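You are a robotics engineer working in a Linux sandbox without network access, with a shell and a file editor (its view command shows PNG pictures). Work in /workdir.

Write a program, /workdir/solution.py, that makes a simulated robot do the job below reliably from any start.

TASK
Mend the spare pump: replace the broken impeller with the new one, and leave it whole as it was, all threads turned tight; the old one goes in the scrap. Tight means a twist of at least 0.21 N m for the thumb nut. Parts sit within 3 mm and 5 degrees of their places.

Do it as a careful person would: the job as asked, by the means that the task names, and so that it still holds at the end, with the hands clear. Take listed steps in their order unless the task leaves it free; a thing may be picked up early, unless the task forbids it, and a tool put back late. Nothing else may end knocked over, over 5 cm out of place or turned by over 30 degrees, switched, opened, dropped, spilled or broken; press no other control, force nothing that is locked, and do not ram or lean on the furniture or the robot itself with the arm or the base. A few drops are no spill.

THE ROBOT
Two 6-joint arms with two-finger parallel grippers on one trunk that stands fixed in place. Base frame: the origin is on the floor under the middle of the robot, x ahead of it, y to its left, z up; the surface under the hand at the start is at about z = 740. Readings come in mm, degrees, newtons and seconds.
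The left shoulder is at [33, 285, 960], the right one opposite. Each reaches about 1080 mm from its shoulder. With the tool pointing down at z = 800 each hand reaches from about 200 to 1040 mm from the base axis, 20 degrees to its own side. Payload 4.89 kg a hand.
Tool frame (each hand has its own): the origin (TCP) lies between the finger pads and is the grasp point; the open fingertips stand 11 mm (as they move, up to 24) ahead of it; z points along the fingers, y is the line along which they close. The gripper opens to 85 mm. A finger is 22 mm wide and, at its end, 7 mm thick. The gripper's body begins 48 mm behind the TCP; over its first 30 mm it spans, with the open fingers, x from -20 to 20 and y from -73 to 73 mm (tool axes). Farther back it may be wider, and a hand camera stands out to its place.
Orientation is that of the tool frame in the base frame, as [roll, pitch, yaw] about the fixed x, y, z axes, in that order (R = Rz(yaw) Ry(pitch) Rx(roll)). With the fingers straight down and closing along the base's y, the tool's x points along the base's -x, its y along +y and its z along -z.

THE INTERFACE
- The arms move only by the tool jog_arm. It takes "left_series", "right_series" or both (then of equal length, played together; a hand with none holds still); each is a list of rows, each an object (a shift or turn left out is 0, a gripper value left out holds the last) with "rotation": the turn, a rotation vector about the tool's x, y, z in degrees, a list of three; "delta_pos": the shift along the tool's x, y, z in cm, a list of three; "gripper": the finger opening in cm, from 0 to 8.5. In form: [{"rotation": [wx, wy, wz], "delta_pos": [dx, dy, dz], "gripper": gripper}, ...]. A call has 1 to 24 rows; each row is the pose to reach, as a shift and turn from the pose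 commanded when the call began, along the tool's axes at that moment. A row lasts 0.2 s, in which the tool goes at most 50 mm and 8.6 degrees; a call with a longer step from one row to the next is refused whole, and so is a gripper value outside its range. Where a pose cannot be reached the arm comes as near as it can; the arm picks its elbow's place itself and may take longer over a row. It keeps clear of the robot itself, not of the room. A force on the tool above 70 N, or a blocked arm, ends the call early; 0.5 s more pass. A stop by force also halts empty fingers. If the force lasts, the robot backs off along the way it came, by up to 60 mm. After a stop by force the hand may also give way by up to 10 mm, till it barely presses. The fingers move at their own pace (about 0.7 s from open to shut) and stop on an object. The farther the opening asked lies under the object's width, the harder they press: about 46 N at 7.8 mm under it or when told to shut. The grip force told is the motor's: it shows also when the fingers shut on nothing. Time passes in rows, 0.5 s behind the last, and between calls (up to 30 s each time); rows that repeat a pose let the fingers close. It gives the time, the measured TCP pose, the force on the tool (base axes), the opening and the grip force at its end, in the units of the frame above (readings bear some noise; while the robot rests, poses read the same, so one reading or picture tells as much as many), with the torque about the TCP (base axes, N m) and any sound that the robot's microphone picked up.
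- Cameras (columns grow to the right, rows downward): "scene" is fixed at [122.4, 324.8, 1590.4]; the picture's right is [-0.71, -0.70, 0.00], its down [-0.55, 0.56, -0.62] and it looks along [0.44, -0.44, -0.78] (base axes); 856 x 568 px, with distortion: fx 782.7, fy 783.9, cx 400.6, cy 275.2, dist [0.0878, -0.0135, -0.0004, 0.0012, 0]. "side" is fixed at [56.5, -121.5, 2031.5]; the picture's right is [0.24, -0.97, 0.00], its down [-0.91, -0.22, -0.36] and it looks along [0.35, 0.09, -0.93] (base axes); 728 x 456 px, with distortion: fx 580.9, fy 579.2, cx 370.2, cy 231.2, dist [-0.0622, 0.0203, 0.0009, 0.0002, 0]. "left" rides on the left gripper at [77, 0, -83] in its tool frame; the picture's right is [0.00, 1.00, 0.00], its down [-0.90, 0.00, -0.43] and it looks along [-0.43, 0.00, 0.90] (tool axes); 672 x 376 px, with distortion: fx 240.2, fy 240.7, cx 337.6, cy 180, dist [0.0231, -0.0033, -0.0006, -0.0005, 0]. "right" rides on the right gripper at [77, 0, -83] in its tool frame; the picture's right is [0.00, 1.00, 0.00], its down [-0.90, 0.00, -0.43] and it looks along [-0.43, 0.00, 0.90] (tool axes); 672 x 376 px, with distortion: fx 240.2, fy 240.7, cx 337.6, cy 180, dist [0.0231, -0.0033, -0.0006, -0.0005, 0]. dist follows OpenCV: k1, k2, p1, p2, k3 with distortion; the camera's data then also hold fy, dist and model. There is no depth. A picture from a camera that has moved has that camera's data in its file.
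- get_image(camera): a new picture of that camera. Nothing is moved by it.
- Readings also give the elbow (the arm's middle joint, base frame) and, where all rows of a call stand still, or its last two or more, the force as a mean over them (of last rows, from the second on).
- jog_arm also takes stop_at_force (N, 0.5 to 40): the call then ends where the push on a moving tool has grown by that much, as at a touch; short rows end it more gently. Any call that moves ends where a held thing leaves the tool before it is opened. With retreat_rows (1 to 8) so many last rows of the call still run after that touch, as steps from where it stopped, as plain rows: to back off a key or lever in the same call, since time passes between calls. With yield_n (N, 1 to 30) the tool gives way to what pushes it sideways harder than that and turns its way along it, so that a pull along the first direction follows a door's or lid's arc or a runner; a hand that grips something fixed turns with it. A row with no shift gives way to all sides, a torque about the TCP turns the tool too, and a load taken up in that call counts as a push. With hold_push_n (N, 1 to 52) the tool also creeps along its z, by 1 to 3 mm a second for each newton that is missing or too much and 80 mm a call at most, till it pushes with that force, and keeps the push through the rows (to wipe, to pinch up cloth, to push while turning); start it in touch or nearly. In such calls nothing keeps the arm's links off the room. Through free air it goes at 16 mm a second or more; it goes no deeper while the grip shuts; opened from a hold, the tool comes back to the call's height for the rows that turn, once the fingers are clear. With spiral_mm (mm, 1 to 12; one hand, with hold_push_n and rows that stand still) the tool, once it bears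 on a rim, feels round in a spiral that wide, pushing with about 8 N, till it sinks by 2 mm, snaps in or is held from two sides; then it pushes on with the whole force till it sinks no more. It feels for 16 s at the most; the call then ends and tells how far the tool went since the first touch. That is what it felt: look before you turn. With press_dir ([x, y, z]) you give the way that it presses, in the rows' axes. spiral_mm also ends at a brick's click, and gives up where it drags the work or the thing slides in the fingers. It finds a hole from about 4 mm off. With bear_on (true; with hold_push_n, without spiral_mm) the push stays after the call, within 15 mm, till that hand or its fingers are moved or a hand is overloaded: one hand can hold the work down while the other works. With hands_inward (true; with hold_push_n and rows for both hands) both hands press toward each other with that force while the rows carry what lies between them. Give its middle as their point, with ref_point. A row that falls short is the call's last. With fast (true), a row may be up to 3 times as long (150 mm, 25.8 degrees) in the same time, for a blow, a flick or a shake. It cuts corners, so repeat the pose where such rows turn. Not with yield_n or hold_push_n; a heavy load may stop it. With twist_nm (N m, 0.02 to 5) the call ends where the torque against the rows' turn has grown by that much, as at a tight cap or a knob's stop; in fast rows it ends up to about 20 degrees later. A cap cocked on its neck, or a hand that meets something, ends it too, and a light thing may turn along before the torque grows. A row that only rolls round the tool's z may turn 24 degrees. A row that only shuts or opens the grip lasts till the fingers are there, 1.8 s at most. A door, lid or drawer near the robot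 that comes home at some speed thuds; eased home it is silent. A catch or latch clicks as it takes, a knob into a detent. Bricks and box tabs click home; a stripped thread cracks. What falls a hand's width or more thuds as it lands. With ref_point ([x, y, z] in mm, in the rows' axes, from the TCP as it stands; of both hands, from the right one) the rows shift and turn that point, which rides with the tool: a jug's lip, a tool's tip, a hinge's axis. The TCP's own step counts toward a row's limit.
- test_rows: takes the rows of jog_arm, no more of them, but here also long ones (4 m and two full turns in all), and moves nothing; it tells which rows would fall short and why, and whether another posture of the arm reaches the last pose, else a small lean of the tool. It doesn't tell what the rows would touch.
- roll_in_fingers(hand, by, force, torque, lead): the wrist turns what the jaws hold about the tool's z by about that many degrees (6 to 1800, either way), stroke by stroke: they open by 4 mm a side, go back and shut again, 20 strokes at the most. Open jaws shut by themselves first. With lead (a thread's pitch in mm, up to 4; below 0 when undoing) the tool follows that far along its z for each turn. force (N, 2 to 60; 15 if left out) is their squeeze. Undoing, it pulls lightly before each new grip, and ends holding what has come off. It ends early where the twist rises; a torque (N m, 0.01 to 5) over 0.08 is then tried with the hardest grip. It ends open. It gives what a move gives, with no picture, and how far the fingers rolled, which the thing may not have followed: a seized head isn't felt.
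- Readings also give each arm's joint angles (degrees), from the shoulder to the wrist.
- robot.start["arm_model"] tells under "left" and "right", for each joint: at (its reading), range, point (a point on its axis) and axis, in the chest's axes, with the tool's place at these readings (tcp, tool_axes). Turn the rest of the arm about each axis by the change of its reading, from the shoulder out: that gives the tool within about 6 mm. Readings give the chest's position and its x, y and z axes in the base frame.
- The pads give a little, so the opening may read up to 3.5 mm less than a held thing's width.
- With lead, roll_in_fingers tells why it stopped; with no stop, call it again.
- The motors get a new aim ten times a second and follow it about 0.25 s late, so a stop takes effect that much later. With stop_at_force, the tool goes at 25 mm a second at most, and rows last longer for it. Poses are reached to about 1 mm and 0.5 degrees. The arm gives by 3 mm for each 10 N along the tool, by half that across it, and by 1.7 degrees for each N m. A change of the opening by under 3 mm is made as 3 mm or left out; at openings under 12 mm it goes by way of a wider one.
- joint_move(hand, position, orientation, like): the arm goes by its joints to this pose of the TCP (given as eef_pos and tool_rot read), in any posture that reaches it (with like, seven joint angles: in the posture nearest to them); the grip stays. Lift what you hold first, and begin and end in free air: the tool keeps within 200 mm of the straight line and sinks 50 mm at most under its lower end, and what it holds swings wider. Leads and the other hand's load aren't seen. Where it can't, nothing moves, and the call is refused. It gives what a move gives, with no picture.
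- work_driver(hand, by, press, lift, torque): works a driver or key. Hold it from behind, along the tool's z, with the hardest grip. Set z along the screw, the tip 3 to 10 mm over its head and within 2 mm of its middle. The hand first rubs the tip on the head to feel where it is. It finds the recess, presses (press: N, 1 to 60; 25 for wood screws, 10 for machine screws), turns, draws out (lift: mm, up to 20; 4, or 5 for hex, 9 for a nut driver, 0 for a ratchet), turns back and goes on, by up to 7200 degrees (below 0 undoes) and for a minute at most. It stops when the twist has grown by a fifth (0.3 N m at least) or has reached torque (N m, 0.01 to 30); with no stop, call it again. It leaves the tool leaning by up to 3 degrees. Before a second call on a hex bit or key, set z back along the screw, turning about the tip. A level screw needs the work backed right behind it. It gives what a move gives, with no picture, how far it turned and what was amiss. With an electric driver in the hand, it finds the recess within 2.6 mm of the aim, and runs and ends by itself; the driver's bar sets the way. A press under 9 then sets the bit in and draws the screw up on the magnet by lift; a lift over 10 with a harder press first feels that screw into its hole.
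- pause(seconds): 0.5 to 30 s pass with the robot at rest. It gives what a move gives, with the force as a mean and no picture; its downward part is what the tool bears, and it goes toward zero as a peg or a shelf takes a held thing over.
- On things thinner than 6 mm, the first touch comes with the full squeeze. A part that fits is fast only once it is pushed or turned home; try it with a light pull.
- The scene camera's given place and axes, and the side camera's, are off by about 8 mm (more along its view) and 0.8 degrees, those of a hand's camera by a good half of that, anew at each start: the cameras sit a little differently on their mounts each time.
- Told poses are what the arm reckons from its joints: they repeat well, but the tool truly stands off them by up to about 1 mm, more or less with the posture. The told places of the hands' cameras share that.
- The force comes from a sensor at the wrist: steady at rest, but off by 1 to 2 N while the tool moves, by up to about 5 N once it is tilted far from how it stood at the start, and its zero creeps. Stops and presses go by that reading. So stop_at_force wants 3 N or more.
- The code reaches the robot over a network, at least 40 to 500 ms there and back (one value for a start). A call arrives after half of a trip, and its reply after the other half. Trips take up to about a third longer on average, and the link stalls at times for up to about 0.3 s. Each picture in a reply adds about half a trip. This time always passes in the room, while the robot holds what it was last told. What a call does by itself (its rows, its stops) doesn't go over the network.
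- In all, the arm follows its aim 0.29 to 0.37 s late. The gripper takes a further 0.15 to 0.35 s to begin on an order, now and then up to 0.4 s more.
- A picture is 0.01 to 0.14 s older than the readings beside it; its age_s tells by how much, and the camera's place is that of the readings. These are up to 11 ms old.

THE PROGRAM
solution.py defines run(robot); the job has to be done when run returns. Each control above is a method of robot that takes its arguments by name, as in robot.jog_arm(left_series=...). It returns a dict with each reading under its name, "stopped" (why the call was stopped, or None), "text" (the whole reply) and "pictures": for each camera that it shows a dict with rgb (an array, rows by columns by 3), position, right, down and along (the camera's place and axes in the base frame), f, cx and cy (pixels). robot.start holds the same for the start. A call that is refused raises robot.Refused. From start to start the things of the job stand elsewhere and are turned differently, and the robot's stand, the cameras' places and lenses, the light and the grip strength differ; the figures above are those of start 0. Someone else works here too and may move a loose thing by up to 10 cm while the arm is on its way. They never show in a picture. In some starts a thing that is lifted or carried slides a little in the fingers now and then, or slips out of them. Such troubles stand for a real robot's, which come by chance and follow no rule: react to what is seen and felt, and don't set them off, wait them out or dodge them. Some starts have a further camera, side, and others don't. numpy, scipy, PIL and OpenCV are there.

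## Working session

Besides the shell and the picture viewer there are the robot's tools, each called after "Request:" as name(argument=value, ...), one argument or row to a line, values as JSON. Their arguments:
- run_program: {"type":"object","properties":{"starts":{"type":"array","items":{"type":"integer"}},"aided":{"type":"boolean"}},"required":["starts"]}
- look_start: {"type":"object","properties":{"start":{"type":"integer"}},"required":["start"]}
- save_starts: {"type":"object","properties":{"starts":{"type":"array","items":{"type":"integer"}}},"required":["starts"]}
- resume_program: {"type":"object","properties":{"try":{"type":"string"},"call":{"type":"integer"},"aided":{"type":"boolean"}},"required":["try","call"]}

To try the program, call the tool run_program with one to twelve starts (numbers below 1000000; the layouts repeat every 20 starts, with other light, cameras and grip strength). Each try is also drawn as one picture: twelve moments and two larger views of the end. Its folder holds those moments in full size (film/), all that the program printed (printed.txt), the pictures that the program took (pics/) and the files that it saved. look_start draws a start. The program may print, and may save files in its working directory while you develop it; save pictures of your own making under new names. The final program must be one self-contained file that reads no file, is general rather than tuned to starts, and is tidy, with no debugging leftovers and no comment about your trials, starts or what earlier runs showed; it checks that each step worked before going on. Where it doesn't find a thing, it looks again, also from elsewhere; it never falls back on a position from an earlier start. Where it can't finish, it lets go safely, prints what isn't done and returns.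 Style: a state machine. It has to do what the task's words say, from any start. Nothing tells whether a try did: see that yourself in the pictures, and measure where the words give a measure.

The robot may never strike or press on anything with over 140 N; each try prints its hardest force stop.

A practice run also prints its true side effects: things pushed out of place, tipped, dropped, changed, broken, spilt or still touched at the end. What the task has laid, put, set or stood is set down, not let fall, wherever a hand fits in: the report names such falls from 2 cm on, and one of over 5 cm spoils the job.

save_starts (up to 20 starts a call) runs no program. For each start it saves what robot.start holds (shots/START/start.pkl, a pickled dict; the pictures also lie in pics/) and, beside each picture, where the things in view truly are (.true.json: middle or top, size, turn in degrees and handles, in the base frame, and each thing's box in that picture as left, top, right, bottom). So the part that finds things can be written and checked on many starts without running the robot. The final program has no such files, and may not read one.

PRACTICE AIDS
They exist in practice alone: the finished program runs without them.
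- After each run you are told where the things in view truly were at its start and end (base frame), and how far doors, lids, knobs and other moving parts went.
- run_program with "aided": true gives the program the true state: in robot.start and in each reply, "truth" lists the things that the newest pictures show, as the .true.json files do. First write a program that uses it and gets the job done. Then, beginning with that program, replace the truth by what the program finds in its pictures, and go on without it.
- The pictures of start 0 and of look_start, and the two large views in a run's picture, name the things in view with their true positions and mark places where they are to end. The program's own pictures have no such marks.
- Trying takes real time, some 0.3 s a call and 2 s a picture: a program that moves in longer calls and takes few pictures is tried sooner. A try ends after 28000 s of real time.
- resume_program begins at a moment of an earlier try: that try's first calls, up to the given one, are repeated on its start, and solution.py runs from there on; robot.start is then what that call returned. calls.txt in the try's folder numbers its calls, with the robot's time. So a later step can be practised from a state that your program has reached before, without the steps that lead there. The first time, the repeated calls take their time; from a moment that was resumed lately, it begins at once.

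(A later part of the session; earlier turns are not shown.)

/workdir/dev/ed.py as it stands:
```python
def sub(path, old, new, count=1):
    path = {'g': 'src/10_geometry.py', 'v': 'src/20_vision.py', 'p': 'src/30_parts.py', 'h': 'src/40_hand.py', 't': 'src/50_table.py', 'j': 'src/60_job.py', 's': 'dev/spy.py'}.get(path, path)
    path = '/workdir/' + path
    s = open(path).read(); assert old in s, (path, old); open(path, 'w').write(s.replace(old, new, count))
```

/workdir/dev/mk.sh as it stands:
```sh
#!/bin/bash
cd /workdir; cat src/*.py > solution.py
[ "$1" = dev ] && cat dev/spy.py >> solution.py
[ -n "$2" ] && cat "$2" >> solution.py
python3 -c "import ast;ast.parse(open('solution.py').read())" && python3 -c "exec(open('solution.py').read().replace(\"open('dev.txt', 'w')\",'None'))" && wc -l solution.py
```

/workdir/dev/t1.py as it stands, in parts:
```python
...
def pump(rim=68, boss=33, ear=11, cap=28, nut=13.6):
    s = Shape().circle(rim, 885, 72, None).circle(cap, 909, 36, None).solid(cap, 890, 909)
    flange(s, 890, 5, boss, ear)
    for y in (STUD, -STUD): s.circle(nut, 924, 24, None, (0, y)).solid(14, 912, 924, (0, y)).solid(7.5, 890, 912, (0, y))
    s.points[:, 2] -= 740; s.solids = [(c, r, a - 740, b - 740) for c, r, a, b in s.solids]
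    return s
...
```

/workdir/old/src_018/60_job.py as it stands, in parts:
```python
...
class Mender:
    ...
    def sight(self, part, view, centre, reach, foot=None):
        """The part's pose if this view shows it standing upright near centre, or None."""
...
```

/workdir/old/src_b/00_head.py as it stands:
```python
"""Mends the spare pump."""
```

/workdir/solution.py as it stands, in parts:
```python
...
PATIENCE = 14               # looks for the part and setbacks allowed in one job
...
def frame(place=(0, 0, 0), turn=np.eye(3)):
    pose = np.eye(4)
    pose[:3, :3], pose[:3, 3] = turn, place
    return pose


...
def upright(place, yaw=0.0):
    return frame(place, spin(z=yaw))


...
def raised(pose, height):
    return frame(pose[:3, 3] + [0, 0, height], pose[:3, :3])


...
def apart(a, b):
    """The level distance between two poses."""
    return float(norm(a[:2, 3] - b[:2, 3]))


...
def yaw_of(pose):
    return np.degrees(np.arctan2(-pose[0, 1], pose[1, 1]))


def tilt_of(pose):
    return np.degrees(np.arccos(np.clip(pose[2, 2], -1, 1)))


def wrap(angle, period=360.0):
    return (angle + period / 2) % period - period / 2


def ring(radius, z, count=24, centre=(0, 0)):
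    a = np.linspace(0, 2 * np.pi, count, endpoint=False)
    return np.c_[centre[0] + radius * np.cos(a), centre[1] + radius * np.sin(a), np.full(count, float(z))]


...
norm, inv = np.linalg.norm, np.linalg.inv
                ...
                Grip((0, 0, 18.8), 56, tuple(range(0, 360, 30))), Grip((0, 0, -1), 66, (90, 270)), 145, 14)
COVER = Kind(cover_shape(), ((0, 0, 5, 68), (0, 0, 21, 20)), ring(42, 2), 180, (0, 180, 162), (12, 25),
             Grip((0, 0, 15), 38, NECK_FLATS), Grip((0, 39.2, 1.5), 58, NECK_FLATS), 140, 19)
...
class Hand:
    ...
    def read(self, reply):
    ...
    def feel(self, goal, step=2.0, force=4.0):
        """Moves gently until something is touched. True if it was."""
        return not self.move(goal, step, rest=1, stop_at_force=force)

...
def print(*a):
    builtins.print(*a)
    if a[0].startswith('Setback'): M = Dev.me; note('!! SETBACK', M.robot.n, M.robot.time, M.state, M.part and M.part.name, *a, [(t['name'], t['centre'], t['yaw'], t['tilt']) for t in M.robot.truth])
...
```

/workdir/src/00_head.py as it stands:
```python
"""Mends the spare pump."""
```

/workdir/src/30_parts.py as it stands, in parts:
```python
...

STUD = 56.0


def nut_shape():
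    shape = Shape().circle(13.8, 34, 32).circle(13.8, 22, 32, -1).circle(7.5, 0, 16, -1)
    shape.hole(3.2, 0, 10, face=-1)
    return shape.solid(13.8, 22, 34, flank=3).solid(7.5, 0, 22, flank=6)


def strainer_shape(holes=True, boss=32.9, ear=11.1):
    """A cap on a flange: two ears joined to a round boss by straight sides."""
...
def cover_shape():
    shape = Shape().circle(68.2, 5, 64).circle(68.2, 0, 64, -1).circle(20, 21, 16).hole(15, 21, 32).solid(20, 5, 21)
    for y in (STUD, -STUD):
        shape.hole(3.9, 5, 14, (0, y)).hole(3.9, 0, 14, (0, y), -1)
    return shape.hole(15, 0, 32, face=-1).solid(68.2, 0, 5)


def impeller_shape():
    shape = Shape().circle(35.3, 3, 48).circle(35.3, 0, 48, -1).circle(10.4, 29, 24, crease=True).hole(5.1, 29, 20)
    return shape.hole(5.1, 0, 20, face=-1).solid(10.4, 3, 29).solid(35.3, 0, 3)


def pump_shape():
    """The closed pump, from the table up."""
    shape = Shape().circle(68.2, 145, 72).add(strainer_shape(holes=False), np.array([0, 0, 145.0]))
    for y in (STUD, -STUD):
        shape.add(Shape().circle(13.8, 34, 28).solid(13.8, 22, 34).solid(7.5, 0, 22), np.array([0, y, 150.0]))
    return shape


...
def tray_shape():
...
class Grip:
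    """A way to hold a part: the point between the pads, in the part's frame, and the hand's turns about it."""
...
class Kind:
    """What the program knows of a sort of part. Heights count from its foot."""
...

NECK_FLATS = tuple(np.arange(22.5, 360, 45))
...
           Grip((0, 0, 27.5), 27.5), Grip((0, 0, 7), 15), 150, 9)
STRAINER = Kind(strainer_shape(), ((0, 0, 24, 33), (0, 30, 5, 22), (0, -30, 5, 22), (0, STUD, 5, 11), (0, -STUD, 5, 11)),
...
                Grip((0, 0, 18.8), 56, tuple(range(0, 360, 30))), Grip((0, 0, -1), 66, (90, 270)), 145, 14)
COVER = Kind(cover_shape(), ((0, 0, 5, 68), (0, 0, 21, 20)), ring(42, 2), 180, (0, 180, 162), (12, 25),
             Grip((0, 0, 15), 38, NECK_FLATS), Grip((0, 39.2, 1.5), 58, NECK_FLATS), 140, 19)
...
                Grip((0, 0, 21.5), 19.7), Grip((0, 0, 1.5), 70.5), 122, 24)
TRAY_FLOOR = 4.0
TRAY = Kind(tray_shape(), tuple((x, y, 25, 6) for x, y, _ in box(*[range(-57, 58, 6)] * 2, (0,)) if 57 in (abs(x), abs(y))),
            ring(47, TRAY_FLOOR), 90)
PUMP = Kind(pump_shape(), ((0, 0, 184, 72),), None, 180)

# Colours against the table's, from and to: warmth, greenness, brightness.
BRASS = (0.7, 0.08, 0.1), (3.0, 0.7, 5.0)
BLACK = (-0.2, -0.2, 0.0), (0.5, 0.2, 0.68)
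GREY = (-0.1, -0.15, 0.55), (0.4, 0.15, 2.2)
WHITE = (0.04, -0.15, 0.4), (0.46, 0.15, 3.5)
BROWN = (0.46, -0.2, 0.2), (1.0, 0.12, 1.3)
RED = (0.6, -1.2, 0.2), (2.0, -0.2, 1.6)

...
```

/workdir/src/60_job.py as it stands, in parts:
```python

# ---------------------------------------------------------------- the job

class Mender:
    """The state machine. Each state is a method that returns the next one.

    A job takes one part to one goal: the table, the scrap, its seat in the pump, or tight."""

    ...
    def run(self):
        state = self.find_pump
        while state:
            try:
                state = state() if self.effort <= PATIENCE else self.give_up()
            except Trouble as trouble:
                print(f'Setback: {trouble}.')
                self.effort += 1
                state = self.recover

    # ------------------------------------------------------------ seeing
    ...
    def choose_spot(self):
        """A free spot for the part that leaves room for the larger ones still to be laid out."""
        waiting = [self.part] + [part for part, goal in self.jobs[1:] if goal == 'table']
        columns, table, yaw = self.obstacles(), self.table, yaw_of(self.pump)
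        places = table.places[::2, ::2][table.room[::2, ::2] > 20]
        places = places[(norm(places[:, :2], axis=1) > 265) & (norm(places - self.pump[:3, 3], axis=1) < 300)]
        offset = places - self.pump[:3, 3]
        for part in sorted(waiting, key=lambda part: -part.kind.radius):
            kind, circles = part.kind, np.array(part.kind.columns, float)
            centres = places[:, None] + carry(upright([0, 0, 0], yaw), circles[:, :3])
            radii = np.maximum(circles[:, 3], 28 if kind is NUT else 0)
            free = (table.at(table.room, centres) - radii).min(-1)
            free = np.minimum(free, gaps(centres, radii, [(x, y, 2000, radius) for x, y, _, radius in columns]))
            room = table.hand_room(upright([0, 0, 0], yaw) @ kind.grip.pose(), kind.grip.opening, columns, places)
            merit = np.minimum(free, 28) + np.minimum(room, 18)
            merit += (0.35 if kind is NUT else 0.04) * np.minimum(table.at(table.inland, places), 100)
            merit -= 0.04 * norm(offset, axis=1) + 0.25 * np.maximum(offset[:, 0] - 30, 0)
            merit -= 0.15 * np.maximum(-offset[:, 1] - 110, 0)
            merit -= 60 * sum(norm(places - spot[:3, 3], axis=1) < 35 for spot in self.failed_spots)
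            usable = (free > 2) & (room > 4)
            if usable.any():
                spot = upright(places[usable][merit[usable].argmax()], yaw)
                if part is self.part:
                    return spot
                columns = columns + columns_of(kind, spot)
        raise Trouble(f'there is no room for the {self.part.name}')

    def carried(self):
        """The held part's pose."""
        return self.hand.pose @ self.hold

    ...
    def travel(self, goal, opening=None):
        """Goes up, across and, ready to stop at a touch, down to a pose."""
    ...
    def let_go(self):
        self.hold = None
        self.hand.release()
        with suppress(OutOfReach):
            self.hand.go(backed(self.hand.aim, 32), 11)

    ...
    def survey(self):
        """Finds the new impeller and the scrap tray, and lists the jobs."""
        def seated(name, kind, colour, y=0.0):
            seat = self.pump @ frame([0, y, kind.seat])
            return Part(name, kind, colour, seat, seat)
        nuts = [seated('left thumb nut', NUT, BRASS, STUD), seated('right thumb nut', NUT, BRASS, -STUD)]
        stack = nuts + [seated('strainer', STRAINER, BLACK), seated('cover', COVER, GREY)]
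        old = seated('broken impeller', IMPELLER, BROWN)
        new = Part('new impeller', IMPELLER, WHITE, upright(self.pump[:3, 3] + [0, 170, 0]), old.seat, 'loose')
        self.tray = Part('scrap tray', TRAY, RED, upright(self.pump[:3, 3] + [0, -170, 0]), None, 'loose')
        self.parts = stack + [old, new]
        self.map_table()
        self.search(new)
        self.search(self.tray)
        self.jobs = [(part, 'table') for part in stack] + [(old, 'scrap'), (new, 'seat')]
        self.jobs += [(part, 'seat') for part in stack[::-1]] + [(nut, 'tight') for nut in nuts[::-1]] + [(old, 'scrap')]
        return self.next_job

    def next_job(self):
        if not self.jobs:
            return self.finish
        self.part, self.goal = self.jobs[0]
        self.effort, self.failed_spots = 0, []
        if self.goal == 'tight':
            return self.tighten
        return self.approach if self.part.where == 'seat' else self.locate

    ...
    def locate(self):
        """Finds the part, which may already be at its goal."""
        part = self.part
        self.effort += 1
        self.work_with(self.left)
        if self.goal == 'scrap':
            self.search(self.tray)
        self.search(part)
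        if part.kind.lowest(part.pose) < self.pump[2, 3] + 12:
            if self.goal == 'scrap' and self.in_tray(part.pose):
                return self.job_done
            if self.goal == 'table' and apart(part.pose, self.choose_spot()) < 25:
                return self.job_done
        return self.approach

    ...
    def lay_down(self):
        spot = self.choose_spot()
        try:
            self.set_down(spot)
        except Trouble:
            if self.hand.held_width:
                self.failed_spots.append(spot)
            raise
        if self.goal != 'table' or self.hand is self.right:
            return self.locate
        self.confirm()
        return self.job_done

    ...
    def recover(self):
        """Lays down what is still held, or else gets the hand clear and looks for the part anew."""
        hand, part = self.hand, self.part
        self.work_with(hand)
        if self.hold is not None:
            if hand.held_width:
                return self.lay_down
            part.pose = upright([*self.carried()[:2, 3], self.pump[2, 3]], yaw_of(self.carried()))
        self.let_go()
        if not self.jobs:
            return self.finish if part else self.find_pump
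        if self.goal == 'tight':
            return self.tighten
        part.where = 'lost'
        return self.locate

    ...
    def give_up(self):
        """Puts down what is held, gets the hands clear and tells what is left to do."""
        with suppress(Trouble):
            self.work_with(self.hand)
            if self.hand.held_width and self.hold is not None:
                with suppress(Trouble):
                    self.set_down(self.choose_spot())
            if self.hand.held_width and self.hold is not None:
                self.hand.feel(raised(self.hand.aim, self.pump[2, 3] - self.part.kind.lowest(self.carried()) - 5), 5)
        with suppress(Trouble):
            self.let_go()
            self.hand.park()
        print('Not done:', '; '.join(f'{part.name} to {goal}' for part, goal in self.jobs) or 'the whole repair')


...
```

```bash
cd /workdir/dev; cat > e17.py <<'EOF'
from ed import sub
import re
sub('p', "(0, 180, 162), (12, 25),", "(0, 180), (12, 25, 162),")
sub('j', """        while state:
            try:
                state = state() if self.effort <= PATIENCE else self.give_up()
            except Trouble as trouble:
                print(f'Setback: {trouble}.')
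                self.effort += 1
                state = self.recover
""", """        while state and self.effort <= PATIENCE:
            try:
                state = state()
            except (Trouble, ValueError, cv2.error) as trouble:     # the last two from a picture with nothing to fit
                print(f'Setback: {trouble}.')
                self.effort += 1
                state = self.recover
        if state:
            self.give_up()
""")
sub('j', """        if self.hold is not None:
            if hand.held_width:
                return self.lay_down
            part.pose = upright([*self.carried()[:2, 3], self.pump[2, 3]], yaw_of(self.carried()))
        self.let_go()
""", """        if self.holding():
            if tilt_of(self.hold) < 60:
                return self.lay_down
            self.travel(raised(part.pose @ self.way, 20))       # held by its foot, it can only go back as it lay
            hand.feel(raised(hand.aim, -30), 1.5, 3)
        elif self.hold is not None:
            part.pose = upright([*self.carried()[:2, 3], self.pump[2, 3]], yaw_of(self.carried()))
        self.let_go()
""")
sub('j', '''    def carried(self):
''', '''    def holding(self):
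        return self.hold is not None and self.hand.held_width is not None

    def carried(self):
''')
sub('j', "if self.hand.held_width and self.hold is not None:", "if self.holding():", 2)
sub('j', "            if self.hand.held_width:\n                self.failed", "            if self.holding():\n                self.failed")
sub('j', """        print('Not done:', '; '.join(f'{part.name} to {goal}' for part, goal in self.jobs) or 'the whole repair')""",
 """        left_over = dict.fromkeys(f'{part.name} {goal}' for part, goal in self.jobs)
        print('Not done:', '; '.join(left_over) or ('the last look at the pump' if self.part else 'the whole repair'))""")
s = open('/workdir/src/60_job.py').read()
for old, new in (("goal == 'table'", "goal == ASIDE"), ("goal != 'table'", "goal != ASIDE"), ("goal == 'scrap'", "goal == SCRAPPED"), ("goal == 'tight'", "goal == TIGHT"),
                 ("(part, 'table')", "(part, ASIDE)"), ("(old, 'scrap')", "(old, SCRAPPED)"), ("(new, 'seat')", "(new, FITTED)"), ("(part, 'seat')", "(part, FITTED)"), ("(nut, 'tight')", "(nut, TIGHT)")):
    assert old in s, old; s = s.replace(old, new)
s = s.replace('''# ---------------------------------------------------------------- the job

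''', '''# ---------------------------------------------------------------- the job

ASIDE, SCRAPPED, FITTED, TIGHT = 'laid aside', 'put in the scrap', 'fitted', 'turned tight'


''')
open('/workdir/src/60_job.py', 'w').write(s)
open('/workdir/src/00_head.py', 'w').write('''"""Mends the spare pump: swaps its broken impeller for the new one and closes it again, tight.

The left hand does the work and sees through its own camera, whose seat is calibrated on the pump. Things are found
by fitting models of their edges to the pictures. The thumb nuts, the strainer and the cover are laid on bare table,
the broken impeller goes in the scrap tray, the new one is pressed on to the shaft, and the rest goes back in reverse
order. A part that has slipped or been moved is searched for; the right hand helps to stand up one that has toppled.

Lengths are in mm, angles in degrees, forces in N and twists in N m. Poses are 4 x 4 matrices in the base frame.
"""
''')
EOF
python3 e17.py; cd ..; grep -n "'table'\|'scrap'\|'tight'" src/*; awk 'length > 120 {print FILENAME":"FNR": "$0}' src/*; python3 -m pyflakes --version 2>/dev/null; dev/mk.sh; python3 - <<'EOF'
import re
s = open('/workdir/solution.py').read()
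for n in set(re.findall(r'def (\w+)', s)) | set(re.findall(r'^([A-Z_]+)\b', s, re.M)):
    if len(re.findall(r'\b' + n + r'\b', s)) < 2 and not n.startswith('__'): print('unused', n)
EOF
```

```text
src/20_vision.py:149:             keep &= (ends[:, 1] - ends[:, 0] < 1e-4) | (norm(off + nearest[:, None] * sight[:, :2], axis=1) > radius - 0.3)
src/20_vision.py:201:         x[free] -= np.linalg.solve(slopes.T @ (w[:, None] * slopes) + np.diag(prior), slopes.T @ (w * e) + prior * x[free])
src/30_parts.py:120: NUT = Kind(nut_shape(), ((0, 0, 34, 14),), np.r_[ring(11, 28, 12), ring(5.5, 10, 8)], 0, (0, 75, 90, 180), (35, 115, 145),
src/30_parts.py:122: STRAINER = Kind(strainer_shape(), ((0, 0, 24, 33), (0, 30, 5, 22), (0, -30, 5, 22), (0, STUD, 5, 11), (0, -STUD, 5, 11)),
src/30_parts.py:130: TRAY = Kind(tray_shape(), tuple((x, y, 25, 6) for x, y, _ in box(*[range(-57, 58, 6)] * 2, (0,)) if 57 in (abs(x), abs(y))),
src/60_job.py:268:         if apart(hand.aim, goal) > 10 or abs(wrap(yaw_of(goal) - hand.yaw)) > 15 or hand.aim[:3, 2] @ goal[:3, 2] < 0.98:
1440 solution.py
```

```bash
cd /workdir/dev; cat > e18.py <<'EOF'
from ed import sub
sub('v', "            keep &= (ends[:, 1] - ends[:, 0] < 1e-4) | (norm(off + nearest[:, None] * sight[:, :2], axis=1) > radius - 0.3)",
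"""            passes = norm(off + nearest[:, None] * sight[:, :2], axis=1) > radius - 0.3
            keep &= passes | (ends[:, 1] - ends[:, 0] < 1e-4)""")
sub('v', "        x[free] -= np.linalg.solve(slopes.T @ (w[:, None] * slopes) + np.diag(prior), slopes.T @ (w * e) + prior * x[free])",
"""        curvature = slopes.T @ (w[:, None] * slopes) + np.diag(prior)
        x[free] -= np.linalg.solve(curvature, slopes.T @ (w * e) + prior * x[free])""")
sub('j', "        if apart(hand.aim, goal) > 10 or abs(wrap(yaw_of(goal) - hand.yaw)) > 15 or hand.aim[:3, 2] @ goal[:3, 2] < 0.98:",
"""        turns = abs(wrap(yaw_of(goal) - hand.yaw)) > 15 or hand.aim[:3, 2] @ goal[:3, 2] < 0.98
        if turns or apart(hand.aim, goal) > 10:""")
s = open('/workdir/src/30_parts.py').read()
a, b = s.index('NECK_FLATS = '), s.index('# Colours against')
print(s[a:b])
s = s[:a] + '''NECK_FLATS = tuple(np.arange(22.5, 360, 45))
TRAY_FLOOR = 4.0
TRAY_WALL = [(x, y) for x in range(-57, 58, 6) for y in range(-57, 58, 6) if 57 in (abs(x), abs(y))]

NUT = Kind(nut_shape(), columns=((0, 0, 34, 14),), core=np.r_[ring(11, 28, 12), ring(5.5, 10, 8)],
           tilts=(0, 75, 90, 180), leans=(35, 115, 145),
           grip=Grip((0, 0, 27.5), 27.5), back_grip=Grip((0, 0, 7), 15), seat=150, entry=9)
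STRAINER = Kind(strainer_shape(),
                columns=((0, 0, 24, 33), (0, 30, 5, 22), (0, -30, 5, 22), (0, STUD, 5, 11), (0, -STUD, 5, 11)),
                core=ring(15, 12), period=180, tilts=(0, 180), leans=(12, 25),
                grip=Grip((0, 0, 18.8), 56, tuple(range(0, 360, 30))), back_grip=Grip((0, 0, -1), 66, (90, 270)),
                seat=145, entry=14)
COVER = Kind(cover_shape(), columns=((0, 0, 5, 68), (0, 0, 21, 20)), core=ring(42, 2),
             period=180, tilts=(0, 180), leans=(12, 25, 162),
             grip=Grip((0, 0, 15), 38, NECK_FLATS), back_grip=Grip((0, 39.2, 1.5), 58, NECK_FLATS), seat=140, entry=19)
IMPELLER = Kind(impeller_shape(), columns=((0, 0, 16, 35), (0, 0, 29, 11)), core=ring(22, 2),
                tilts=(0, 180, 148), leans=(15, 30),
                grip=Grip((0, 0, 21.5), 19.7), back_grip=Grip((0, 0, 1.5), 70.5), seat=122, entry=24)
TRAY = Kind(tray_shape(), columns=tuple((x, y, 25, 6) for x, y in TRAY_WALL), core=ring(47, TRAY_FLOOR), period=90)
PUMP = Kind(pump_shape(), columns=((0, 0, 184, 72),), core=None, period=180)

''' + s[b:]
s = s.replace("STUD = 56.0\n", "STUD = 56.0                 # from the pump's axis\n")
open('/workdir/src/30_parts.py', 'w').write(s)
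EOF
python3 e18.py; cd ..; awk 'length > 120 {print FILENAME":"FNR": "$0}' src/*; dev/mk.sh; mkdir -p old/src_c; cp src/* old/src_c/; grep -c "open(" solution.py
```

```text
NECK_FLATS = tuple(np.arange(22.5, 360, 45))
NUT = Kind(nut_shape(), ((0, 0, 34, 14),), np.r_[ring(11, 28, 12), ring(5.5, 10, 8)], 0, (0, 75, 90, 180), (35, 115, 145),
           Grip((0, 0, 27.5), 27.5), Grip((0, 0, 7), 15), 150, 9)
STRAINER = Kind(strainer_shape(), ((0, 0, 24, 33), (0, 30, 5, 22), (0, -30, 5, 22), (0, STUD, 5, 11), (0, -STUD, 5, 11)),
                ring(15, 12), 180, (0, 180), (12, 25),
                Grip((0, 0, 18.8), 56, tuple(range(0, 360, 30))), Grip((0, 0, -1), 66, (90, 270)), 145, 14)
COVER = Kind(cover_shape(), ((0, 0, 5, 68), (0, 0, 21, 20)), ring(42, 2), 180, (0, 180), (12, 25, 162),
             Grip((0, 0, 15), 38, NECK_FLATS), Grip((0, 39.2, 1.5), 58, NECK_FLATS), 140, 19)
IMPELLER = Kind(impeller_shape(), ((0, 0, 16, 35), (0, 0, 29, 11)), ring(22, 2), 0, (0, 180, 152), (15, 30),
                Grip((0, 0, 21.5), 19.7), Grip((0, 0, 1.5), 70.5), 122, 24)
TRAY_FLOOR = 4.0
TRAY = Kind(tray_shape(), tuple((x, y, 25, 6) for x, y, _ in box(*[range(-57, 58, 6)] * 2, (0,)) if 57 in (abs(x), abs(y))),
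            ring(47, TRAY_FLOOR), 90)
PUMP = Kind(pump_shape(), ((0, 0, 184, 72),), None, 180)


1449 solution.py
0
```

Request:
run_program(
  starts=[31,32,34,35,36,37,38,39,40,43,47,53],
)

```text
start 31: the program ran to its end; ended at 855 s after 399 calls; force stops 0; side effects: none; picture: runs/028_start31/film.png
truly, at the start (base frame, mm): new impeller middle [294.0, 179.0, 754.0], turned -14.0 degrees; pump cover middle [420.0, 10.0, 890.0], turned -90.0 degrees; intake strainer middle [420.0, 10.0, 897.0], turned -90.0 degrees; thumb nut middle [420.0, 66.0, 907.0], turned -90.0 degrees; thumb nut middle [420.0, -46.0, 907.0], turned -90.0 degrees; scrap top [417.0, -178.0, 744.0], turned -72.0 degrees; leaflet middle [664.0, -146.0, 873.0], turned -91.0 degrees; red two-by-two brick middle [441.0, -299.0, 752.0], turned 91.0 degrees; scrap tray middle [417.0, -178.0, 752.0], turned -72.0 degrees; black round brick middle [436.0, -354.0, 752.0], turned 87.0 degrees; black two-by-two brick middle [443.0, -405.0, 752.0], turned 92.0 degrees; yellow two-by-ten building plate middle [383.0, -367.0, 745.0], turned -88.0 degrees
truly, at the end (base frame, mm): pump cover middle [420.0, 10.0, 890.0], turned -90.0 degrees; intake strainer middle [420.0, 10.0, 897.0], turned -91.0 degrees; thumb nut middle [420.0, 66.0, 907.0], turned -125.0 degrees; thumb nut middle [420.0, -46.0, 907.0], turned -128.0 degrees; broken impeller middle [416.0, -177.0, 758.0], turned -90.0 degrees; scrap top [417.0, -178.0, 744.0], turned -72.0 degrees; scrap tray middle [417.0, -178.0, 752.0], turned -72.0 degrees; leaflet middle [664.0, -146.0, 873.0], turned -91.0 degrees; grey base plate middle [351.0, -623.0, 745.0], turned 90.0 degrees; leaflet middle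 [674.0, -685.0, 873.0], turned -90.0 degrees; red two-by-two brick middle [441.0, -299.0, 752.0], turned 91.0 degrees; white two-by-two building plate middle [326.0, -303.0, 745.0], turned 91.0 degrees; yellow two-by-two brick middle [445.0, -462.0, 752.0], turned -89.0 degrees
left thumb nut: laid aside
right thumb nut: laid aside
strainer: laid aside
cover: laid aside
broken impeller: put in the scrap
new impeller: fitted
cover: fitted
strainer: fitted
right thumb nut: fitted
left thumb nut: fitted
right thumb nut: turned tight
left thumb nut: turned tight
broken impeller: put in the scrap
The pump is mended, and the broken impeller is in the scrap.

start 32: the program ran to its end; ended at 796 s after 400 calls; force stops 0; side effects: none; picture: runs/028_start32/film.png
truly, at the start (base frame, mm): new impeller middle [337.0, 161.0, 754.0], turned -116.0 degrees; pump cover middle [470.0, 60.0, 890.0], turned -90.0 degrees; intake strainer middle [470.0, 60.0, 897.0], turned -90.0 degrees; thumb nut middle [470.0, 116.0, 907.0], turned -90.0 degrees; thumb nut middle [470.0, 4.0, 907.0], turned -90.0 degrees; scrap top [469.0, -146.0, 744.0], turned -79.0 degrees; leaflet middle [716.0, -132.0, 873.0], turned -90.0 degrees; red two-by-two brick middle [491.0, -249.0, 752.0], turned 91.0 degrees; scrap tray middle [469.0, -146.0, 752.0], turned -79.0 degrees; black round brick middle [486.0, -304.0, 752.0], turned 87.0 degrees; black two-by-two brick middle [493.0, -355.0, 752.0], turned 92.0 degrees; yellow two-by-ten building plate middle [433.0, -317.0, 745.0], turned -88.0 degrees; white two-by-two building plate middle [376.0, -253.0, 745.0], turned 91.0 degrees; black round brick middle [375.0, -311.0, 752.0], turned 85.0 degrees
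truly, at the end (base frame, mm): new impeller middle [470.0, 60.0, 876.0], turned -115.0 degrees; pump cover middle [470.0, 61.0, 890.0], turned -90.0 degrees; intake strainer middle [470.0, 60.0, 897.0], turned -90.0 degrees; thumb nut middle [470.0, 116.0, 907.0], turned -133.0 degrees; thumb nut middle [470.0, 4.0, 907.0], turned -132.0 degrees; broken impeller middle [467.0, -144.0, 758.0], turned -95.0 degrees; scrap top [469.0, -146.0, 744.0], turned -79.0 degrees; scrap tray middle [469.0, -146.0, 752.0], turned -79.0 degrees; leaflet middle [716.0, -132.0, 873.0], turned -90.0 degrees; grey base plate middle [401.0, -573.0, 745.0], turned 90.0 degrees; red two-by-two brick middle [491.0, -249.0, 752.0], turned 91.0 degrees; white two-by-two building plate middle [376.0, -253.0, 745.0], turned 91.0 degrees
left thumb nut: laid aside
right thumb nut: laid aside
strainer: laid aside
cover: laid aside
broken impeller: put in the scrap
new impeller: fitted
cover: fitted
strainer: fitted
right thumb nut: fitted
left thumb nut: fitted
right thumb nut: turned tight
left thumb nut: turned tight
broken impeller: put in the scrap
The pump is mended, and the broken impeller is in the scrap.

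start 34: the program ran to its end; ended at 880 s after 392 calls; force stops 0; side effects: none; picture: runs/028_start34/film.png
truly, at the start (base frame, mm): new impeller middle [475.0, 193.0, 754.0], turned 9.0 degrees; pump cover middle [420.0, 10.0, 890.0], turned -90.0 degrees; intake strainer middle [420.0, 10.0, 897.0], turned -90.0 degrees; thumb nut middle [420.0, 66.0, 907.0], turned -90.0 degrees; thumb nut middle [420.0, -46.0, 907.0], turned -90.0 degrees; scrap top [378.0, -176.0, 744.0], turned -90.0 degrees; leaflet middle [665.0, -66.0, 873.0], turned -89.0 degrees; red two-by-two brick middle [441.0, -299.0, 752.0], turned 91.0 degrees; leaflet middle [886.0, -295.0, 873.0], turned 90.0 degrees; black round brick middle [436.0, -354.0, 752.0], turned 87.0 degrees; black two-by-two brick middle [443.0, -405.0, 752.0], turned 92.0 degrees; scrap tray middle [378.0, -176.0, 752.0], turned -90.0 degrees
truly, at the end (base frame, mm): new impeller middle [420.0, 10.0, 876.0], turned 10.0 degrees; pump cover middle [420.0, 10.0, 890.0], turned -90.0 degrees; intake strainer middle [420.0, 10.0, 897.0], turned -90.0 degrees; thumb nut middle [420.0, 66.0, 907.0], turned -128.0 degrees; thumb nut middle [420.0, -46.0, 907.0], turned -133.0 degrees; broken impeller middle [377.0, -173.0, 758.0], turned -90.0 degrees; scrap top [378.0, -176.0, 744.0], turned -90.0 degrees; leaflet middle [665.0, -66.0, 873.0], turned -89.0 degrees; scrap tray middle [378.0, -176.0, 752.0], turned -90.0 degrees; grey base plate middle [351.0, -623.0, 745.0], turned 90.0 degrees; leaflet middle [674.0, -685.0, 873.0], turned -90.0 degrees; red two-by-two brick middle [441.0, -299.0, 752.0], turned 91.0 degrees; white two-by-two building plate middle [326.0,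 -303.0, 745.0], turned 91.0 degrees; yellow two-by-two brick middle [445.0, -462.0, 752.0], turned -89.0 degrees
left thumb nut: laid aside
right thumb nut: laid aside
strainer: laid aside
cover: laid aside
broken impeller: put in the scrap
new impeller: fitted
cover: fitted
strainer: fitted
right thumb nut: fitted
left thumb nut: fitted
right thumb nut: turned tight
left thumb nut: turned tight
broken impeller: put in the scrap
The pump is mended, and the broken impeller is in the scrap.

start 35: the program ran to its end; ended at 871 s after 402 calls; force stops 0; side effects: none; picture: runs/028_start35/film.png
truly, at the start (base frame, mm): new impeller middle [500.0, 185.0, 754.0], turned -158.0 degrees; pump cover middle [420.0, 10.0, 890.0], turned -90.0 degrees; intake strainer middle [420.0, 10.0, 897.0], turned -90.0 degrees; thumb nut middle [420.0, 66.0, 907.0], turned -90.0 degrees; thumb nut middle [420.0, -46.0, 907.0], turned -90.0 degrees; scrap top [471.0, -167.0, 744.0], turned -80.0 degrees; leaflet middle [674.0, -110.0, 873.0], turned -90.0 degrees; leaflet middle [886.0, -295.0, 873.0], turned 90.0 degrees; red two-by-two brick middle [441.0, -299.0, 752.0], turned 91.0 degrees; black round brick middle [437.0, -354.0, 752.0], turned 87.0 degrees; black two-by-two brick middle [443.0, -405.0, 752.0], turned 92.0 degrees; scrap tray middle [471.0, -167.0, 752.0], turned -80.0 degrees; yellow two-by-two brick middle [445.0, -461.0, 752.0], turned -89.0 degrees; yellow two-by-ten building plate middle [384.0, -367.0, 745.0], turned -88.0 degrees
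truly, at the end (base frame, mm): new impeller middle [420.0, 10.0, 876.0], turned -157.0 degrees; pump cover middle [420.0, 11.0, 890.0], turned -90.0 degrees; intake strainer middle [420.0, 11.0, 897.0], turned -90.0 degrees; thumb nut middle [420.0, 66.0, 907.0], turned -135.0 degrees; thumb nut middle [420.0, -46.0, 907.0], turned -126.0 degrees; broken impeller middle [469.0, -165.0, 758.0], turned -90.0 degrees; scrap top [471.0, -167.0, 744.0], turned -80.0 degrees; scrap tray middle [471.0, -167.0, 752.0], turned -80.0 degrees; leaflet middle [674.0, -110.0, 873.0], turned -90.0 degrees; grey base plate middle [351.0, -623.0, 745.0], turned 90.0 degrees; leaflet middle [674.0, -685.0, 873.0], turned -90.0 degrees; red two-by-two brick middle [441.0, -299.0, 752.0], turned 91.0 degrees; white two-by-two building plate middle [326.0, -303.0, 745.0], turned 91.0 degrees; yellow two-by-two brick middle [445.0, -461.0, 752.0], turned -89.0 degrees
left thumb nut: laid aside
right thumb nut: laid aside
strainer: laid aside
cover: laid aside
broken impeller: put in the scrap
new impeller: fitted
cover: fitted
strainer: fitted
right thumb nut: fitted
left thumb nut: fitted
right thumb nut: turned tight
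left thumb nut: turned tight
broken impeller: put in the scrap
The pump is mended, and the broken impeller is in the scrap.

start 36: the program ran to its end; ended at 910 s after 393 calls; force stops 0; side effects: none; picture: runs/028_start36/film.png
truly, at the start (base frame, mm): new impeller middle [527.0, 120.0, 754.0], turned 81.0 degrees; pump cover middle [470.0, -40.0, 890.0], turned -90.0 degrees; intake strainer middle [470.0, -40.0, 897.0], turned -90.0 degrees; thumb nut middle [470.0, 16.0, 907.0], turned -90.0 degrees; thumb nut middle [470.0, -96.0, 907.0], turned -90.0 degrees; scrap top [522.0, -253.0, 744.0], turned -85.0 degrees; leaflet middle [715.0, -219.0, 873.0], turned -88.0 degrees; red two-by-two brick middle [491.0, -349.0, 752.0], turned 91.0 degrees; black round brick middle [487.0, -404.0, 752.0], turned 87.0 degrees; scrap tray middle [522.0, -253.0, 752.0], turned -85.0 degrees; black two-by-two brick middle [493.0, -455.0, 752.0], turned 92.0 degrees; yellow two-by-ten building plate middle [434.0, -417.0, 745.0], turned -88.0 degrees; yellow two-by-two brick middle [495.0, -511.0, 752.0], turned -89.0 degrees; black round brick middle [375.0, -411.0, 752.0], turned 85.0 degrees; white two-by-two building plate middle [376.0, -353.0, 745.0], turned 91.0 degrees; blue two-by-two sloped brick middle [375.0, -469.0, 752.0], turned -89.0 degrees
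truly, at the end (base frame, mm): new impeller middle [470.0, -40.0, 876.0], turned 81.0 degrees; pump cover middle [470.0, -39.0, 890.0], turned -90.0 degrees; intake strainer middle [471.0, -40.0, 897.0], turned -91.0 degrees; thumb nut middle [470.0, 16.0, 907.0], turned -129.0 degrees; thumb nut middle [470.0, -96.0, 907.0], turned -129.0 degrees; broken impeller middle [521.0, -251.0, 758.0], turned -90.0 degrees; scrap top [522.0, -253.0, 744.0], turned -85.0 degrees; scrap tray middle [522.0, -253.0, 752.0], turned -85.0 degrees; grey base plate middle [401.0, -673.0, 745.0], turned 90.0 degrees; leaflet middle [715.0, -219.0, 873.0], turned -88.0 degrees; red two-by-two brick middle [491.0, -349.0, 752.0], turned 91.0 degrees; white two-by-three brick middle [317.0, -493.0, 752.0], turned -87.0 degrees; yellow two-by-two brick middle [495.0, -511.0, 752.0], turned -89.0 degrees; white two-by-two building plate middle [376.0, -353.0, 745.0], turned 91.0 degrees; blue two-by-two sloped brick middle [375.0, -469.0, 752.0], turned -89.0 degrees
left thumb nut: laid aside
right thumb nut: laid aside
strainer: laid aside
cover: laid aside
broken impeller: put in the scrap
new impeller: fitted
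cover: fitted
strainer: fitted
right thumb nut: fitted
left thumb nut: fitted
right thumb nut: turned tight
left thumb nut: turned tight
broken impeller: put in the scrap
The pump is mended, and the broken impeller is in the scrap.

start 37: the program ran to its end; ended at 868 s after 402 calls; force stops 0; side effects: none; picture: runs/028_start37/film.png
truly, at the start (base frame, mm): new impeller middle [480.0, 186.0, 754.0], turned -109.0 degrees; pump cover middle [420.0, 10.0, 890.0], turned -90.0 degrees; intake strainer middle [420.0, 10.0, 897.0], turned -90.0 degrees; thumb nut middle [420.0, 66.0, 907.0], turned -90.0 degrees; thumb nut middle [420.0, -46.0, 907.0], turned -90.0 degrees; scrap top [467.0, -193.0, 744.0], turned -82.0 degrees; leaflet middle [668.0, -54.0, 873.0], turned -92.0 degrees; red two-by-two brick middle [441.0, -299.0, 752.0], turned 91.0 degrees; black round brick middle [437.0, -354.0, 752.0], turned 87.0 degrees; black two-by-two brick middle [443.0, -405.0, 752.0], turned 92.0 degrees; scrap tray middle [467.0, -193.0, 752.0], turned -82.0 degrees; leaflet middle [886.0, -295.0, 873.0], turned 90.0 degrees; yellow two-by-two brick middle [445.0, -461.0, 752.0], turned -89.0 degrees; yellow two-by-ten building plate middle [384.0, -367.0, 745.0], turned -88.0 degrees
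truly, at the end (base frame, mm): new impeller middle [420.0, 10.0, 876.0], turned -109.0 degrees; pump cover middle [420.0, 10.0, 890.0], turned -90.0 degrees; intake strainer middle [420.0, 10.0, 897.0], turned -90.0 degrees; thumb nut middle [420.0, 66.0, 907.0], turned -128.0 degrees; thumb nut middle [420.0, -46.0, 907.0], turned -132.0 degrees; broken impeller middle [465.0, -191.0, 758.0], turned -90.0 degrees; scrap top [467.0, -193.0, 744.0], turned -82.0 degrees; leaflet middle [668.0, -54.0, 873.0], turned -92.0 degrees; scrap tray middle [467.0, -193.0, 752.0], turned -82.0 degrees; grey base plate middle [351.0, -623.0, 745.0], turned 90.0 degrees; leaflet middle [674.0, -685.0, 873.0], turned -90.0 degrees; red two-by-two brick middle [441.0, -299.0, 752.0], turned 91.0 degrees; white two-by-two building plate middle [326.0, -303.0, 745.0], turned 91.0 degrees; yellow two-by-two brick middle [445.0, -461.0, 752.0], turned -89.0 degrees
left thumb nut: laid aside
right thumb nut: laid aside
strainer: laid aside
cover: laid aside
broken impeller: put in the scrap
new impeller: fitted
cover: fitted
Setback: the strainer is not where it was.
strainer: fitted
right thumb nut: fitted
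left thumb nut: fitted
right thumb nut: turned tight
left thumb nut: turned tight
broken impeller: put in the scrap
The pump is mended, and the broken impeller is in the scrap.

start 38: the program ran to its end; ended at 824 s after 407 calls; force stops 0; side effects: none; picture: runs/028_start38/film.png
truly, at the start (base frame, mm): new impeller middle [594.0, 169.0, 754.0], turned -92.0 degrees; pump cover middle [420.0, 10.0, 890.0], turned -90.0 degrees; intake strainer middle [420.0, 10.0, 897.0], turned -90.0 degrees; thumb nut middle [420.0, 66.0, 907.0], turned -90.0 degrees; thumb nut middle [420.0, -46.0, 907.0], turned -90.0 degrees; scrap top [476.0, -177.0, 744.0], turned -72.0 degrees; leaflet middle [670.0, -124.0, 873.0], turned -89.0 degrees; scrap tray middle [476.0, -177.0, 752.0], turned -72.0 degrees; red two-by-two brick middle [441.0, -299.0, 752.0], turned 91.0 degrees; black round brick middle [436.0, -354.0, 752.0], turned 87.0 degrees; black two-by-two brick middle [443.0, -405.0, 752.0], turned 92.0 degrees; leaflet middle [886.0, -295.0, 873.0], turned 90.0 degrees; yellow two-by-ten building plate middle [383.0, -367.0, 745.0], turned -88.0 degrees
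truly, at the end (base frame, mm): new impeller middle [420.0, 10.0, 876.0], turned -93.0 degrees; pump cover middle [420.0, 10.0, 890.0], turned -90.0 degrees; intake strainer middle [420.0, 10.0, 897.0], turned -90.0 degrees; thumb nut middle [420.0, 66.0, 907.0], turned -129.0 degrees; thumb nut middle [420.0, -46.0, 907.0], turned -129.0 degrees; broken impeller middle [475.0, -175.0, 758.0], turned -90.0 degrees; scrap top [476.0, -177.0, 744.0], turned -72.0 degrees; scrap tray middle [476.0, -177.0, 752.0], turned -72.0 degrees; leaflet middle [670.0, -124.0, 873.0], turned -89.0 degrees; grey base plate middle [351.0, -623.0, 745.0], turned 90.0 degrees; leaflet middle [674.0, -685.0, 873.0], turned -90.0 degrees; red two-by-two brick middle [441.0, -299.0, 752.0], turned 91.0 degrees; white two-by-two building plate middle [326.0, -303.0, 745.0], turned 91.0 degrees; yellow two-by-two brick middle [445.0, -462.0, 752.0], turned -89.0 degrees
left thumb nut: laid aside
right thumb nut: laid aside
strainer: laid aside
cover: laid aside
broken impeller: put in the scrap
Setback: the new impeller is not where it was.
new impeller: fitted
cover: fitted
strainer: fitted
right thumb nut: fitted
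left thumb nut: fitted
right thumb nut: turned tight
left thumb nut: turned tight
broken impeller: put in the scrap
The pump is mended, and the broken impeller is in the scrap.

start 39: the program ran to its end; ended at 868 s after 392 calls; force stops 0; side effects: none; picture: runs/028_start39/film.png
truly, at the start (base frame, mm): new impeller middle [452.0, 183.0, 754.0], turned -133.0 degrees; pump cover middle [420.0, 10.0, 890.0], turned -90.0 degrees; intake strainer middle [420.0, 10.0, 897.0], turned -90.0 degrees; thumb nut middle [420.0, 66.0, 907.0], turned -90.0 degrees; thumb nut middle [420.0, -46.0, 907.0], turned -90.0 degrees; scrap top [424.0, -183.0, 744.0], turned -93.0 degrees; leaflet middle [660.0, -120.0, 873.0], turned -93.0 degrees; scrap tray middle [424.0, -183.0, 752.0], turned -93.0 degrees
truly, at the end (base frame, mm): new impeller middle [420.0, 10.0, 876.0], turned -133.0 degrees; pump cover middle [420.0, 10.0, 890.0], turned -90.0 degrees; intake strainer middle [420.0, 10.0, 897.0], turned -90.0 degrees; thumb nut middle [420.0, 66.0, 907.0], turned -129.0 degrees; thumb nut middle [420.0, -46.0, 907.0], turned -131.0 degrees; broken impeller middle [423.0, -181.0, 758.0], turned -90.0 degrees; scrap top [424.0, -183.0, 744.0], turned -93.0 degrees; scrap tray middle [424.0, -183.0, 752.0], turned -93.0 degrees; leaflet middle [660.0, -120.0, 873.0], turned -93.0 degrees; grey base plate middle [351.0, -623.0, 745.0], turned 90.0 degrees; leaflet middle [674.0, -685.0, 873.0], turned -90.0 degrees; red two-by-two brick middle [441.0, -299.0, 752.0], turned 91.0 degrees; white two-by-two building plate middle [326.0, -303.0, 745.0], turned 91.0 degrees; yellow two-by-two brick middle [445.0, -462.0, 752.0], turned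 -89.0 degrees
left thumb nut: laid aside
right thumb nut: laid aside
strainer: laid aside
cover: laid aside
broken impeller: put in the scrap
new impeller: fitted
cover: fitted
strainer: fitted
right thumb nut: fitted
left thumb nut: fitted
right thumb nut: turned tight
left thumb nut: turned tight
broken impeller: put in the scrap
The pump is mended, and the broken impeller is in the scrap.

start 40: the program ran to its end; ended at 828 s after 393 calls; force stops 0; side effects: none; picture: runs/028_start40/film.png
truly, at the start (base frame, mm): new impeller middle [575.0, 165.0, 754.0], turned 178.0 degrees; pump cover middle [520.0, 10.0, 890.0], turned -90.0 degrees; intake strainer middle [520.0, 10.0, 897.0], turned -90.0 degrees; thumb nut middle [520.0, 66.0, 907.0], turned -90.0 degrees; thumb nut middle [520.0, -46.0, 907.0], turned -90.0 degrees; scrap top [525.0, -182.0, 744.0], turned -107.0 degrees; leaflet middle [760.0, -80.0, 873.0], turned -89.0 degrees; scrap tray middle [525.0, -182.0, 752.0], turned -107.0 degrees; red two-by-two brick middle [541.0, -299.0, 752.0], turned 91.0 degrees; black round brick middle [536.0, -354.0, 752.0], turned 87.0 degrees
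truly, at the end (base frame, mm): new impeller middle [520.0, 10.0, 876.0], turned 177.0 degrees; pump cover middle [520.0, 10.0, 890.0], turned -90.0 degrees; intake strainer middle [520.0, 10.0, 897.0], turned -90.0 degrees; thumb nut middle [520.0, 66.0, 907.0], turned -129.0 degrees; thumb nut middle [520.0, -46.0, 907.0], turned -132.0 degrees; broken impeller middle [524.0, -180.0, 758.0], turned -90.0 degrees; scrap top [525.0, -182.0, 744.0], turned -107.0 degrees; leaflet middle [760.0, -80.0, 873.0], turned -89.0 degrees; scrap tray middle [525.0, -182.0, 752.0], turned -107.0 degrees; grey base plate middle [451.0, -623.0, 745.0], turned 90.0 degrees; red two-by-two brick middle [541.0, -299.0, 752.0], turned 91.0 degrees; white two-by-two building plate middle [426.0, -303.0, 745.0], turned 91.0 degrees; white two-by-three brick middle [367.0, -443.0, 752.0], turned -87.0 degrees
left thumb nut: laid aside
right thumb nut: laid aside
strainer: laid aside
cover: laid aside
broken impeller: put in the scrap
new impeller: fitted
cover: fitted
strainer: fitted
right thumb nut: fitted
left thumb nut: fitted
right thumb nut: turned tight
left thumb nut: turned tight
broken impeller: put in the scrap
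The pump is mended, and the broken impeller is in the scrap.

start 43: the program ran to its end; ended at 872 s after 418 calls; force stops 0; side effects: none; picture: runs/028_start43/film.png
truly, at the start (base frame, mm): new impeller middle [483.0, 197.0, 754.0], turned 68.0 degrees; pump cover middle [420.0, 10.0, 890.0], turned -90.0 degrees; intake strainer middle [420.0, 10.0, 897.0], turned -90.0 degrees; thumb nut middle [420.0, 66.0, 907.0], turned -90.0 degrees; thumb nut middle [420.0, -46.0, 907.0], turned -90.0 degrees; scrap top [380.0, -199.0, 744.0], turned -86.0 degrees; leaflet middle [658.0, -209.0, 873.0], turned -88.0 degrees
truly, at the end (base frame, mm): new impeller middle [420.0, 10.0, 876.0], turned 68.0 degrees; pump cover middle [419.0, 10.0, 890.0], turned -90.0 degrees; intake strainer middle [419.0, 10.0, 897.0], turned -90.0 degrees; thumb nut middle [420.0, 66.0, 907.0], turned -135.0 degrees; thumb nut middle [420.0, -46.0, 907.0], turned -139.0 degrees; broken impeller middle [378.0, -197.0, 758.0], turned -90.0 degrees; scrap top [380.0, -199.0, 744.0], turned -86.0 degrees; scrap tray middle [380.0, -199.0, 752.0], turned -86.0 degrees; grey base plate middle [351.0, -623.0, 745.0], turned 90.0 degrees; leaflet middle [658.0, -209.0, 873.0], turned -88.0 degrees; leaflet middle [674.0, -685.0, 873.0], turned -90.0 degrees; red two-by-two brick middle [441.0, -299.0, 752.0], turned 91.0 degrees; white two-by-two building plate middle [326.0, -303.0, 745.0], turned 91.0 degrees; yellow two-by-two brick middle [445.0, -462.0, 752.0], turned -89.0 degrees
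left thumb nut: laid aside
right thumb nut: laid aside
strainer: laid aside
cover: laid aside
broken impeller: put in the scrap
new impeller: fitted
cover: fitted
Setback: the strainer is not where it was.
strainer: fitted
right thumb nut: fitted
left thumb nut: fitted
right thumb nut: turned tight
left thumb nut: turned tight
broken impeller: put in the scrap
The pump is mended, and the broken impeller is in the scrap.

start 47: the program ran to its end; ended at 1008 s after 400 calls; force stops 0; side effects: none; picture: runs/028_start47/film.png
truly, at the start (base frame, mm): new impeller middle [417.0, 152.0, 754.0], turned 136.0 degrees; pump cover middle [420.0, -40.0, 890.0], turned -90.0 degrees; intake strainer middle [420.0, -40.0, 897.0], turned -90.0 degrees; thumb nut middle [420.0, 16.0, 907.0], turned -90.0 degrees; thumb nut middle [420.0, -96.0, 907.0], turned -90.0 degrees; scrap top [438.0, -224.0, 744.0], turned -169.0 degrees; leaflet middle [655.0, -141.0, 873.0], turned -90.0 degrees; red two-by-two brick middle [441.0, -349.0, 752.0], turned 91.0 degrees; black round brick middle [437.0, -404.0, 752.0], turned 87.0 degrees; scrap tray middle [438.0, -224.0, 752.0], turned -169.0 degrees; black two-by-two brick middle [443.0, -455.0, 752.0], turned 92.0 degrees; yellow two-by-ten building plate middle [384.0, -417.0, 745.0], turned -88.0 degrees; white two-by-two building plate middle [326.0, -353.0, 745.0], turned 91.0 degrees; black round brick middle [325.0, -411.0, 752.0], turned 85.0 degrees; yellow two-by-two brick middle [445.0, -511.0, 752.0], turned -89.0 degrees
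truly, at the end (base frame, mm): new impeller middle [420.0, -40.0, 876.0], turned 136.0 degrees; pump cover middle [420.0, -40.0, 890.0], turned -89.0 degrees; intake strainer middle [420.0, -40.0, 897.0], turned -90.0 degrees; thumb nut middle [420.0, 16.0, 907.0], turned -129.0 degrees; thumb nut middle [420.0, -96.0, 907.0], turned -125.0 degrees; broken impeller middle [437.0, -222.0, 758.0], turned -90.0 degrees; scrap top [438.0, -224.0, 744.0], turned -169.0 degrees; leaflet middle [655.0, -141.0, 873.0], turned -90.0 degrees; scrap tray middle [438.0, -224.0, 752.0], turned -169.0 degrees; grey base plate middle [351.0, -673.0, 745.0], turned 90.0 degrees; yellow two-by-two brick middle [445.0, -511.0, 752.0], turned -89.0 degrees; leaflet middle [674.0, -735.0, 873.0], turned -90.0 degrees; red two-by-two brick middle [441.0, -349.0, 752.0], turned 91.0 degrees; white two-by-three brick middle [267.0, -493.0, 752.0], turned -87.0 degrees; white two-by-two building plate middle [326.0, -353.0, 745.0], turned 91.0 degrees; blue two-by-two sloped brick middle [325.0, -469.0, 752.0], turned -89.0 degrees
left thumb nut: laid aside
right thumb nut: laid aside
strainer: laid aside
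cover: laid aside
broken impeller: put in the scrap
Setback: the new impeller is not where it was.
new impeller: fitted
cover: fitted
strainer: fitted
right thumb nut: fitted
left thumb nut: fitted
right thumb nut: turned tight
left thumb nut: turned tight
broken impeller: put in the scrap
The pump is mended, and the broken impeller is in the scrap.

start 53: the program ran to its end; ended at 890 s after 395 calls; force stops 0; side effects: none; picture: runs/028_start53/film.png
truly, at the start (base frame, mm): new impeller middle [567.0, 199.0, 754.0], turned -74.0 degrees; pump cover middle [520.0, 10.0, 890.0], turned -90.0 degrees; intake strainer middle [520.0, 10.0, 897.0], turned -90.0 degrees; thumb nut middle [520.0, 66.0, 907.0], turned -90.0 degrees; thumb nut middle [520.0, -46.0, 907.0], turned -90.0 degrees; scrap top [512.0, -195.0, 744.0], turned -78.0 degrees; scrap tray middle [512.0, -195.0, 752.0], turned -78.0 degrees; leaflet middle [750.0, -113.0, 873.0], turned -91.0 degrees; red two-by-two brick middle [541.0, -299.0, 752.0], turned 91.0 degrees; black round brick middle [536.0, -354.0, 752.0], turned 87.0 degrees; white two-by-two building plate middle [426.0, -303.0, 745.0], turned 91.0 degrees; yellow two-by-ten building plate middle [483.0, -367.0, 745.0], turned -88.0 degrees; black round brick middle [425.0, -361.0, 752.0], turned 85.0 degrees; green two-by-four brick middle [368.0, -318.0, 752.0], turned -89.0 degrees; black two-by-two brick middle [543.0, -405.0, 752.0], turned 92.0 degrees; blue two-by-two sloped brick middle [425.0, -419.0, 752.0], turned -89.0 degrees
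truly, at the end (base frame, mm): new impeller middle [520.0, 10.0, 876.0], turned -70.0 degrees; pump cover middle [520.0, 10.0, 890.0], turned -90.0 degrees; intake strainer middle [520.0, 10.0, 897.0], turned -91.0 degrees; thumb nut middle [520.0, 66.0, 907.0], turned -131.0 degrees; thumb nut middle [520.0, -46.0, 907.0], turned -133.0 degrees; broken impeller middle [510.0, -192.0, 758.0], turned -91.0 degrees; scrap top [512.0, -195.0, 744.0], turned -78.0 degrees; leaflet middle [750.0, -113.0, 873.0], turned -91.0 degrees; scrap tray middle [512.0, -195.0, 752.0], turned -78.0 degrees; grey base plate middle [451.0, -623.0, 745.0], turned 90.0 degrees; red two-by-two brick middle [541.0, -299.0, 752.0], turned 91.0 degrees; white two-by-two building plate middle [426.0, -303.0, 745.0], turned 91.0 degrees; white two-by-three brick middle [367.0, -443.0, 752.0], turned -87.0 degrees
left thumb nut: laid aside
right thumb nut: laid aside
strainer: laid aside
cover: laid aside
broken impeller: put in the scrap
new impeller: fitted
cover: fitted
strainer: fitted
right thumb nut: fitted
left thumb nut: fitted
right thumb nut: turned tight
left thumb nut: turned tight
broken impeller: put in the scrap
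The pump is mended, and the broken impeller is in the scrap.
```

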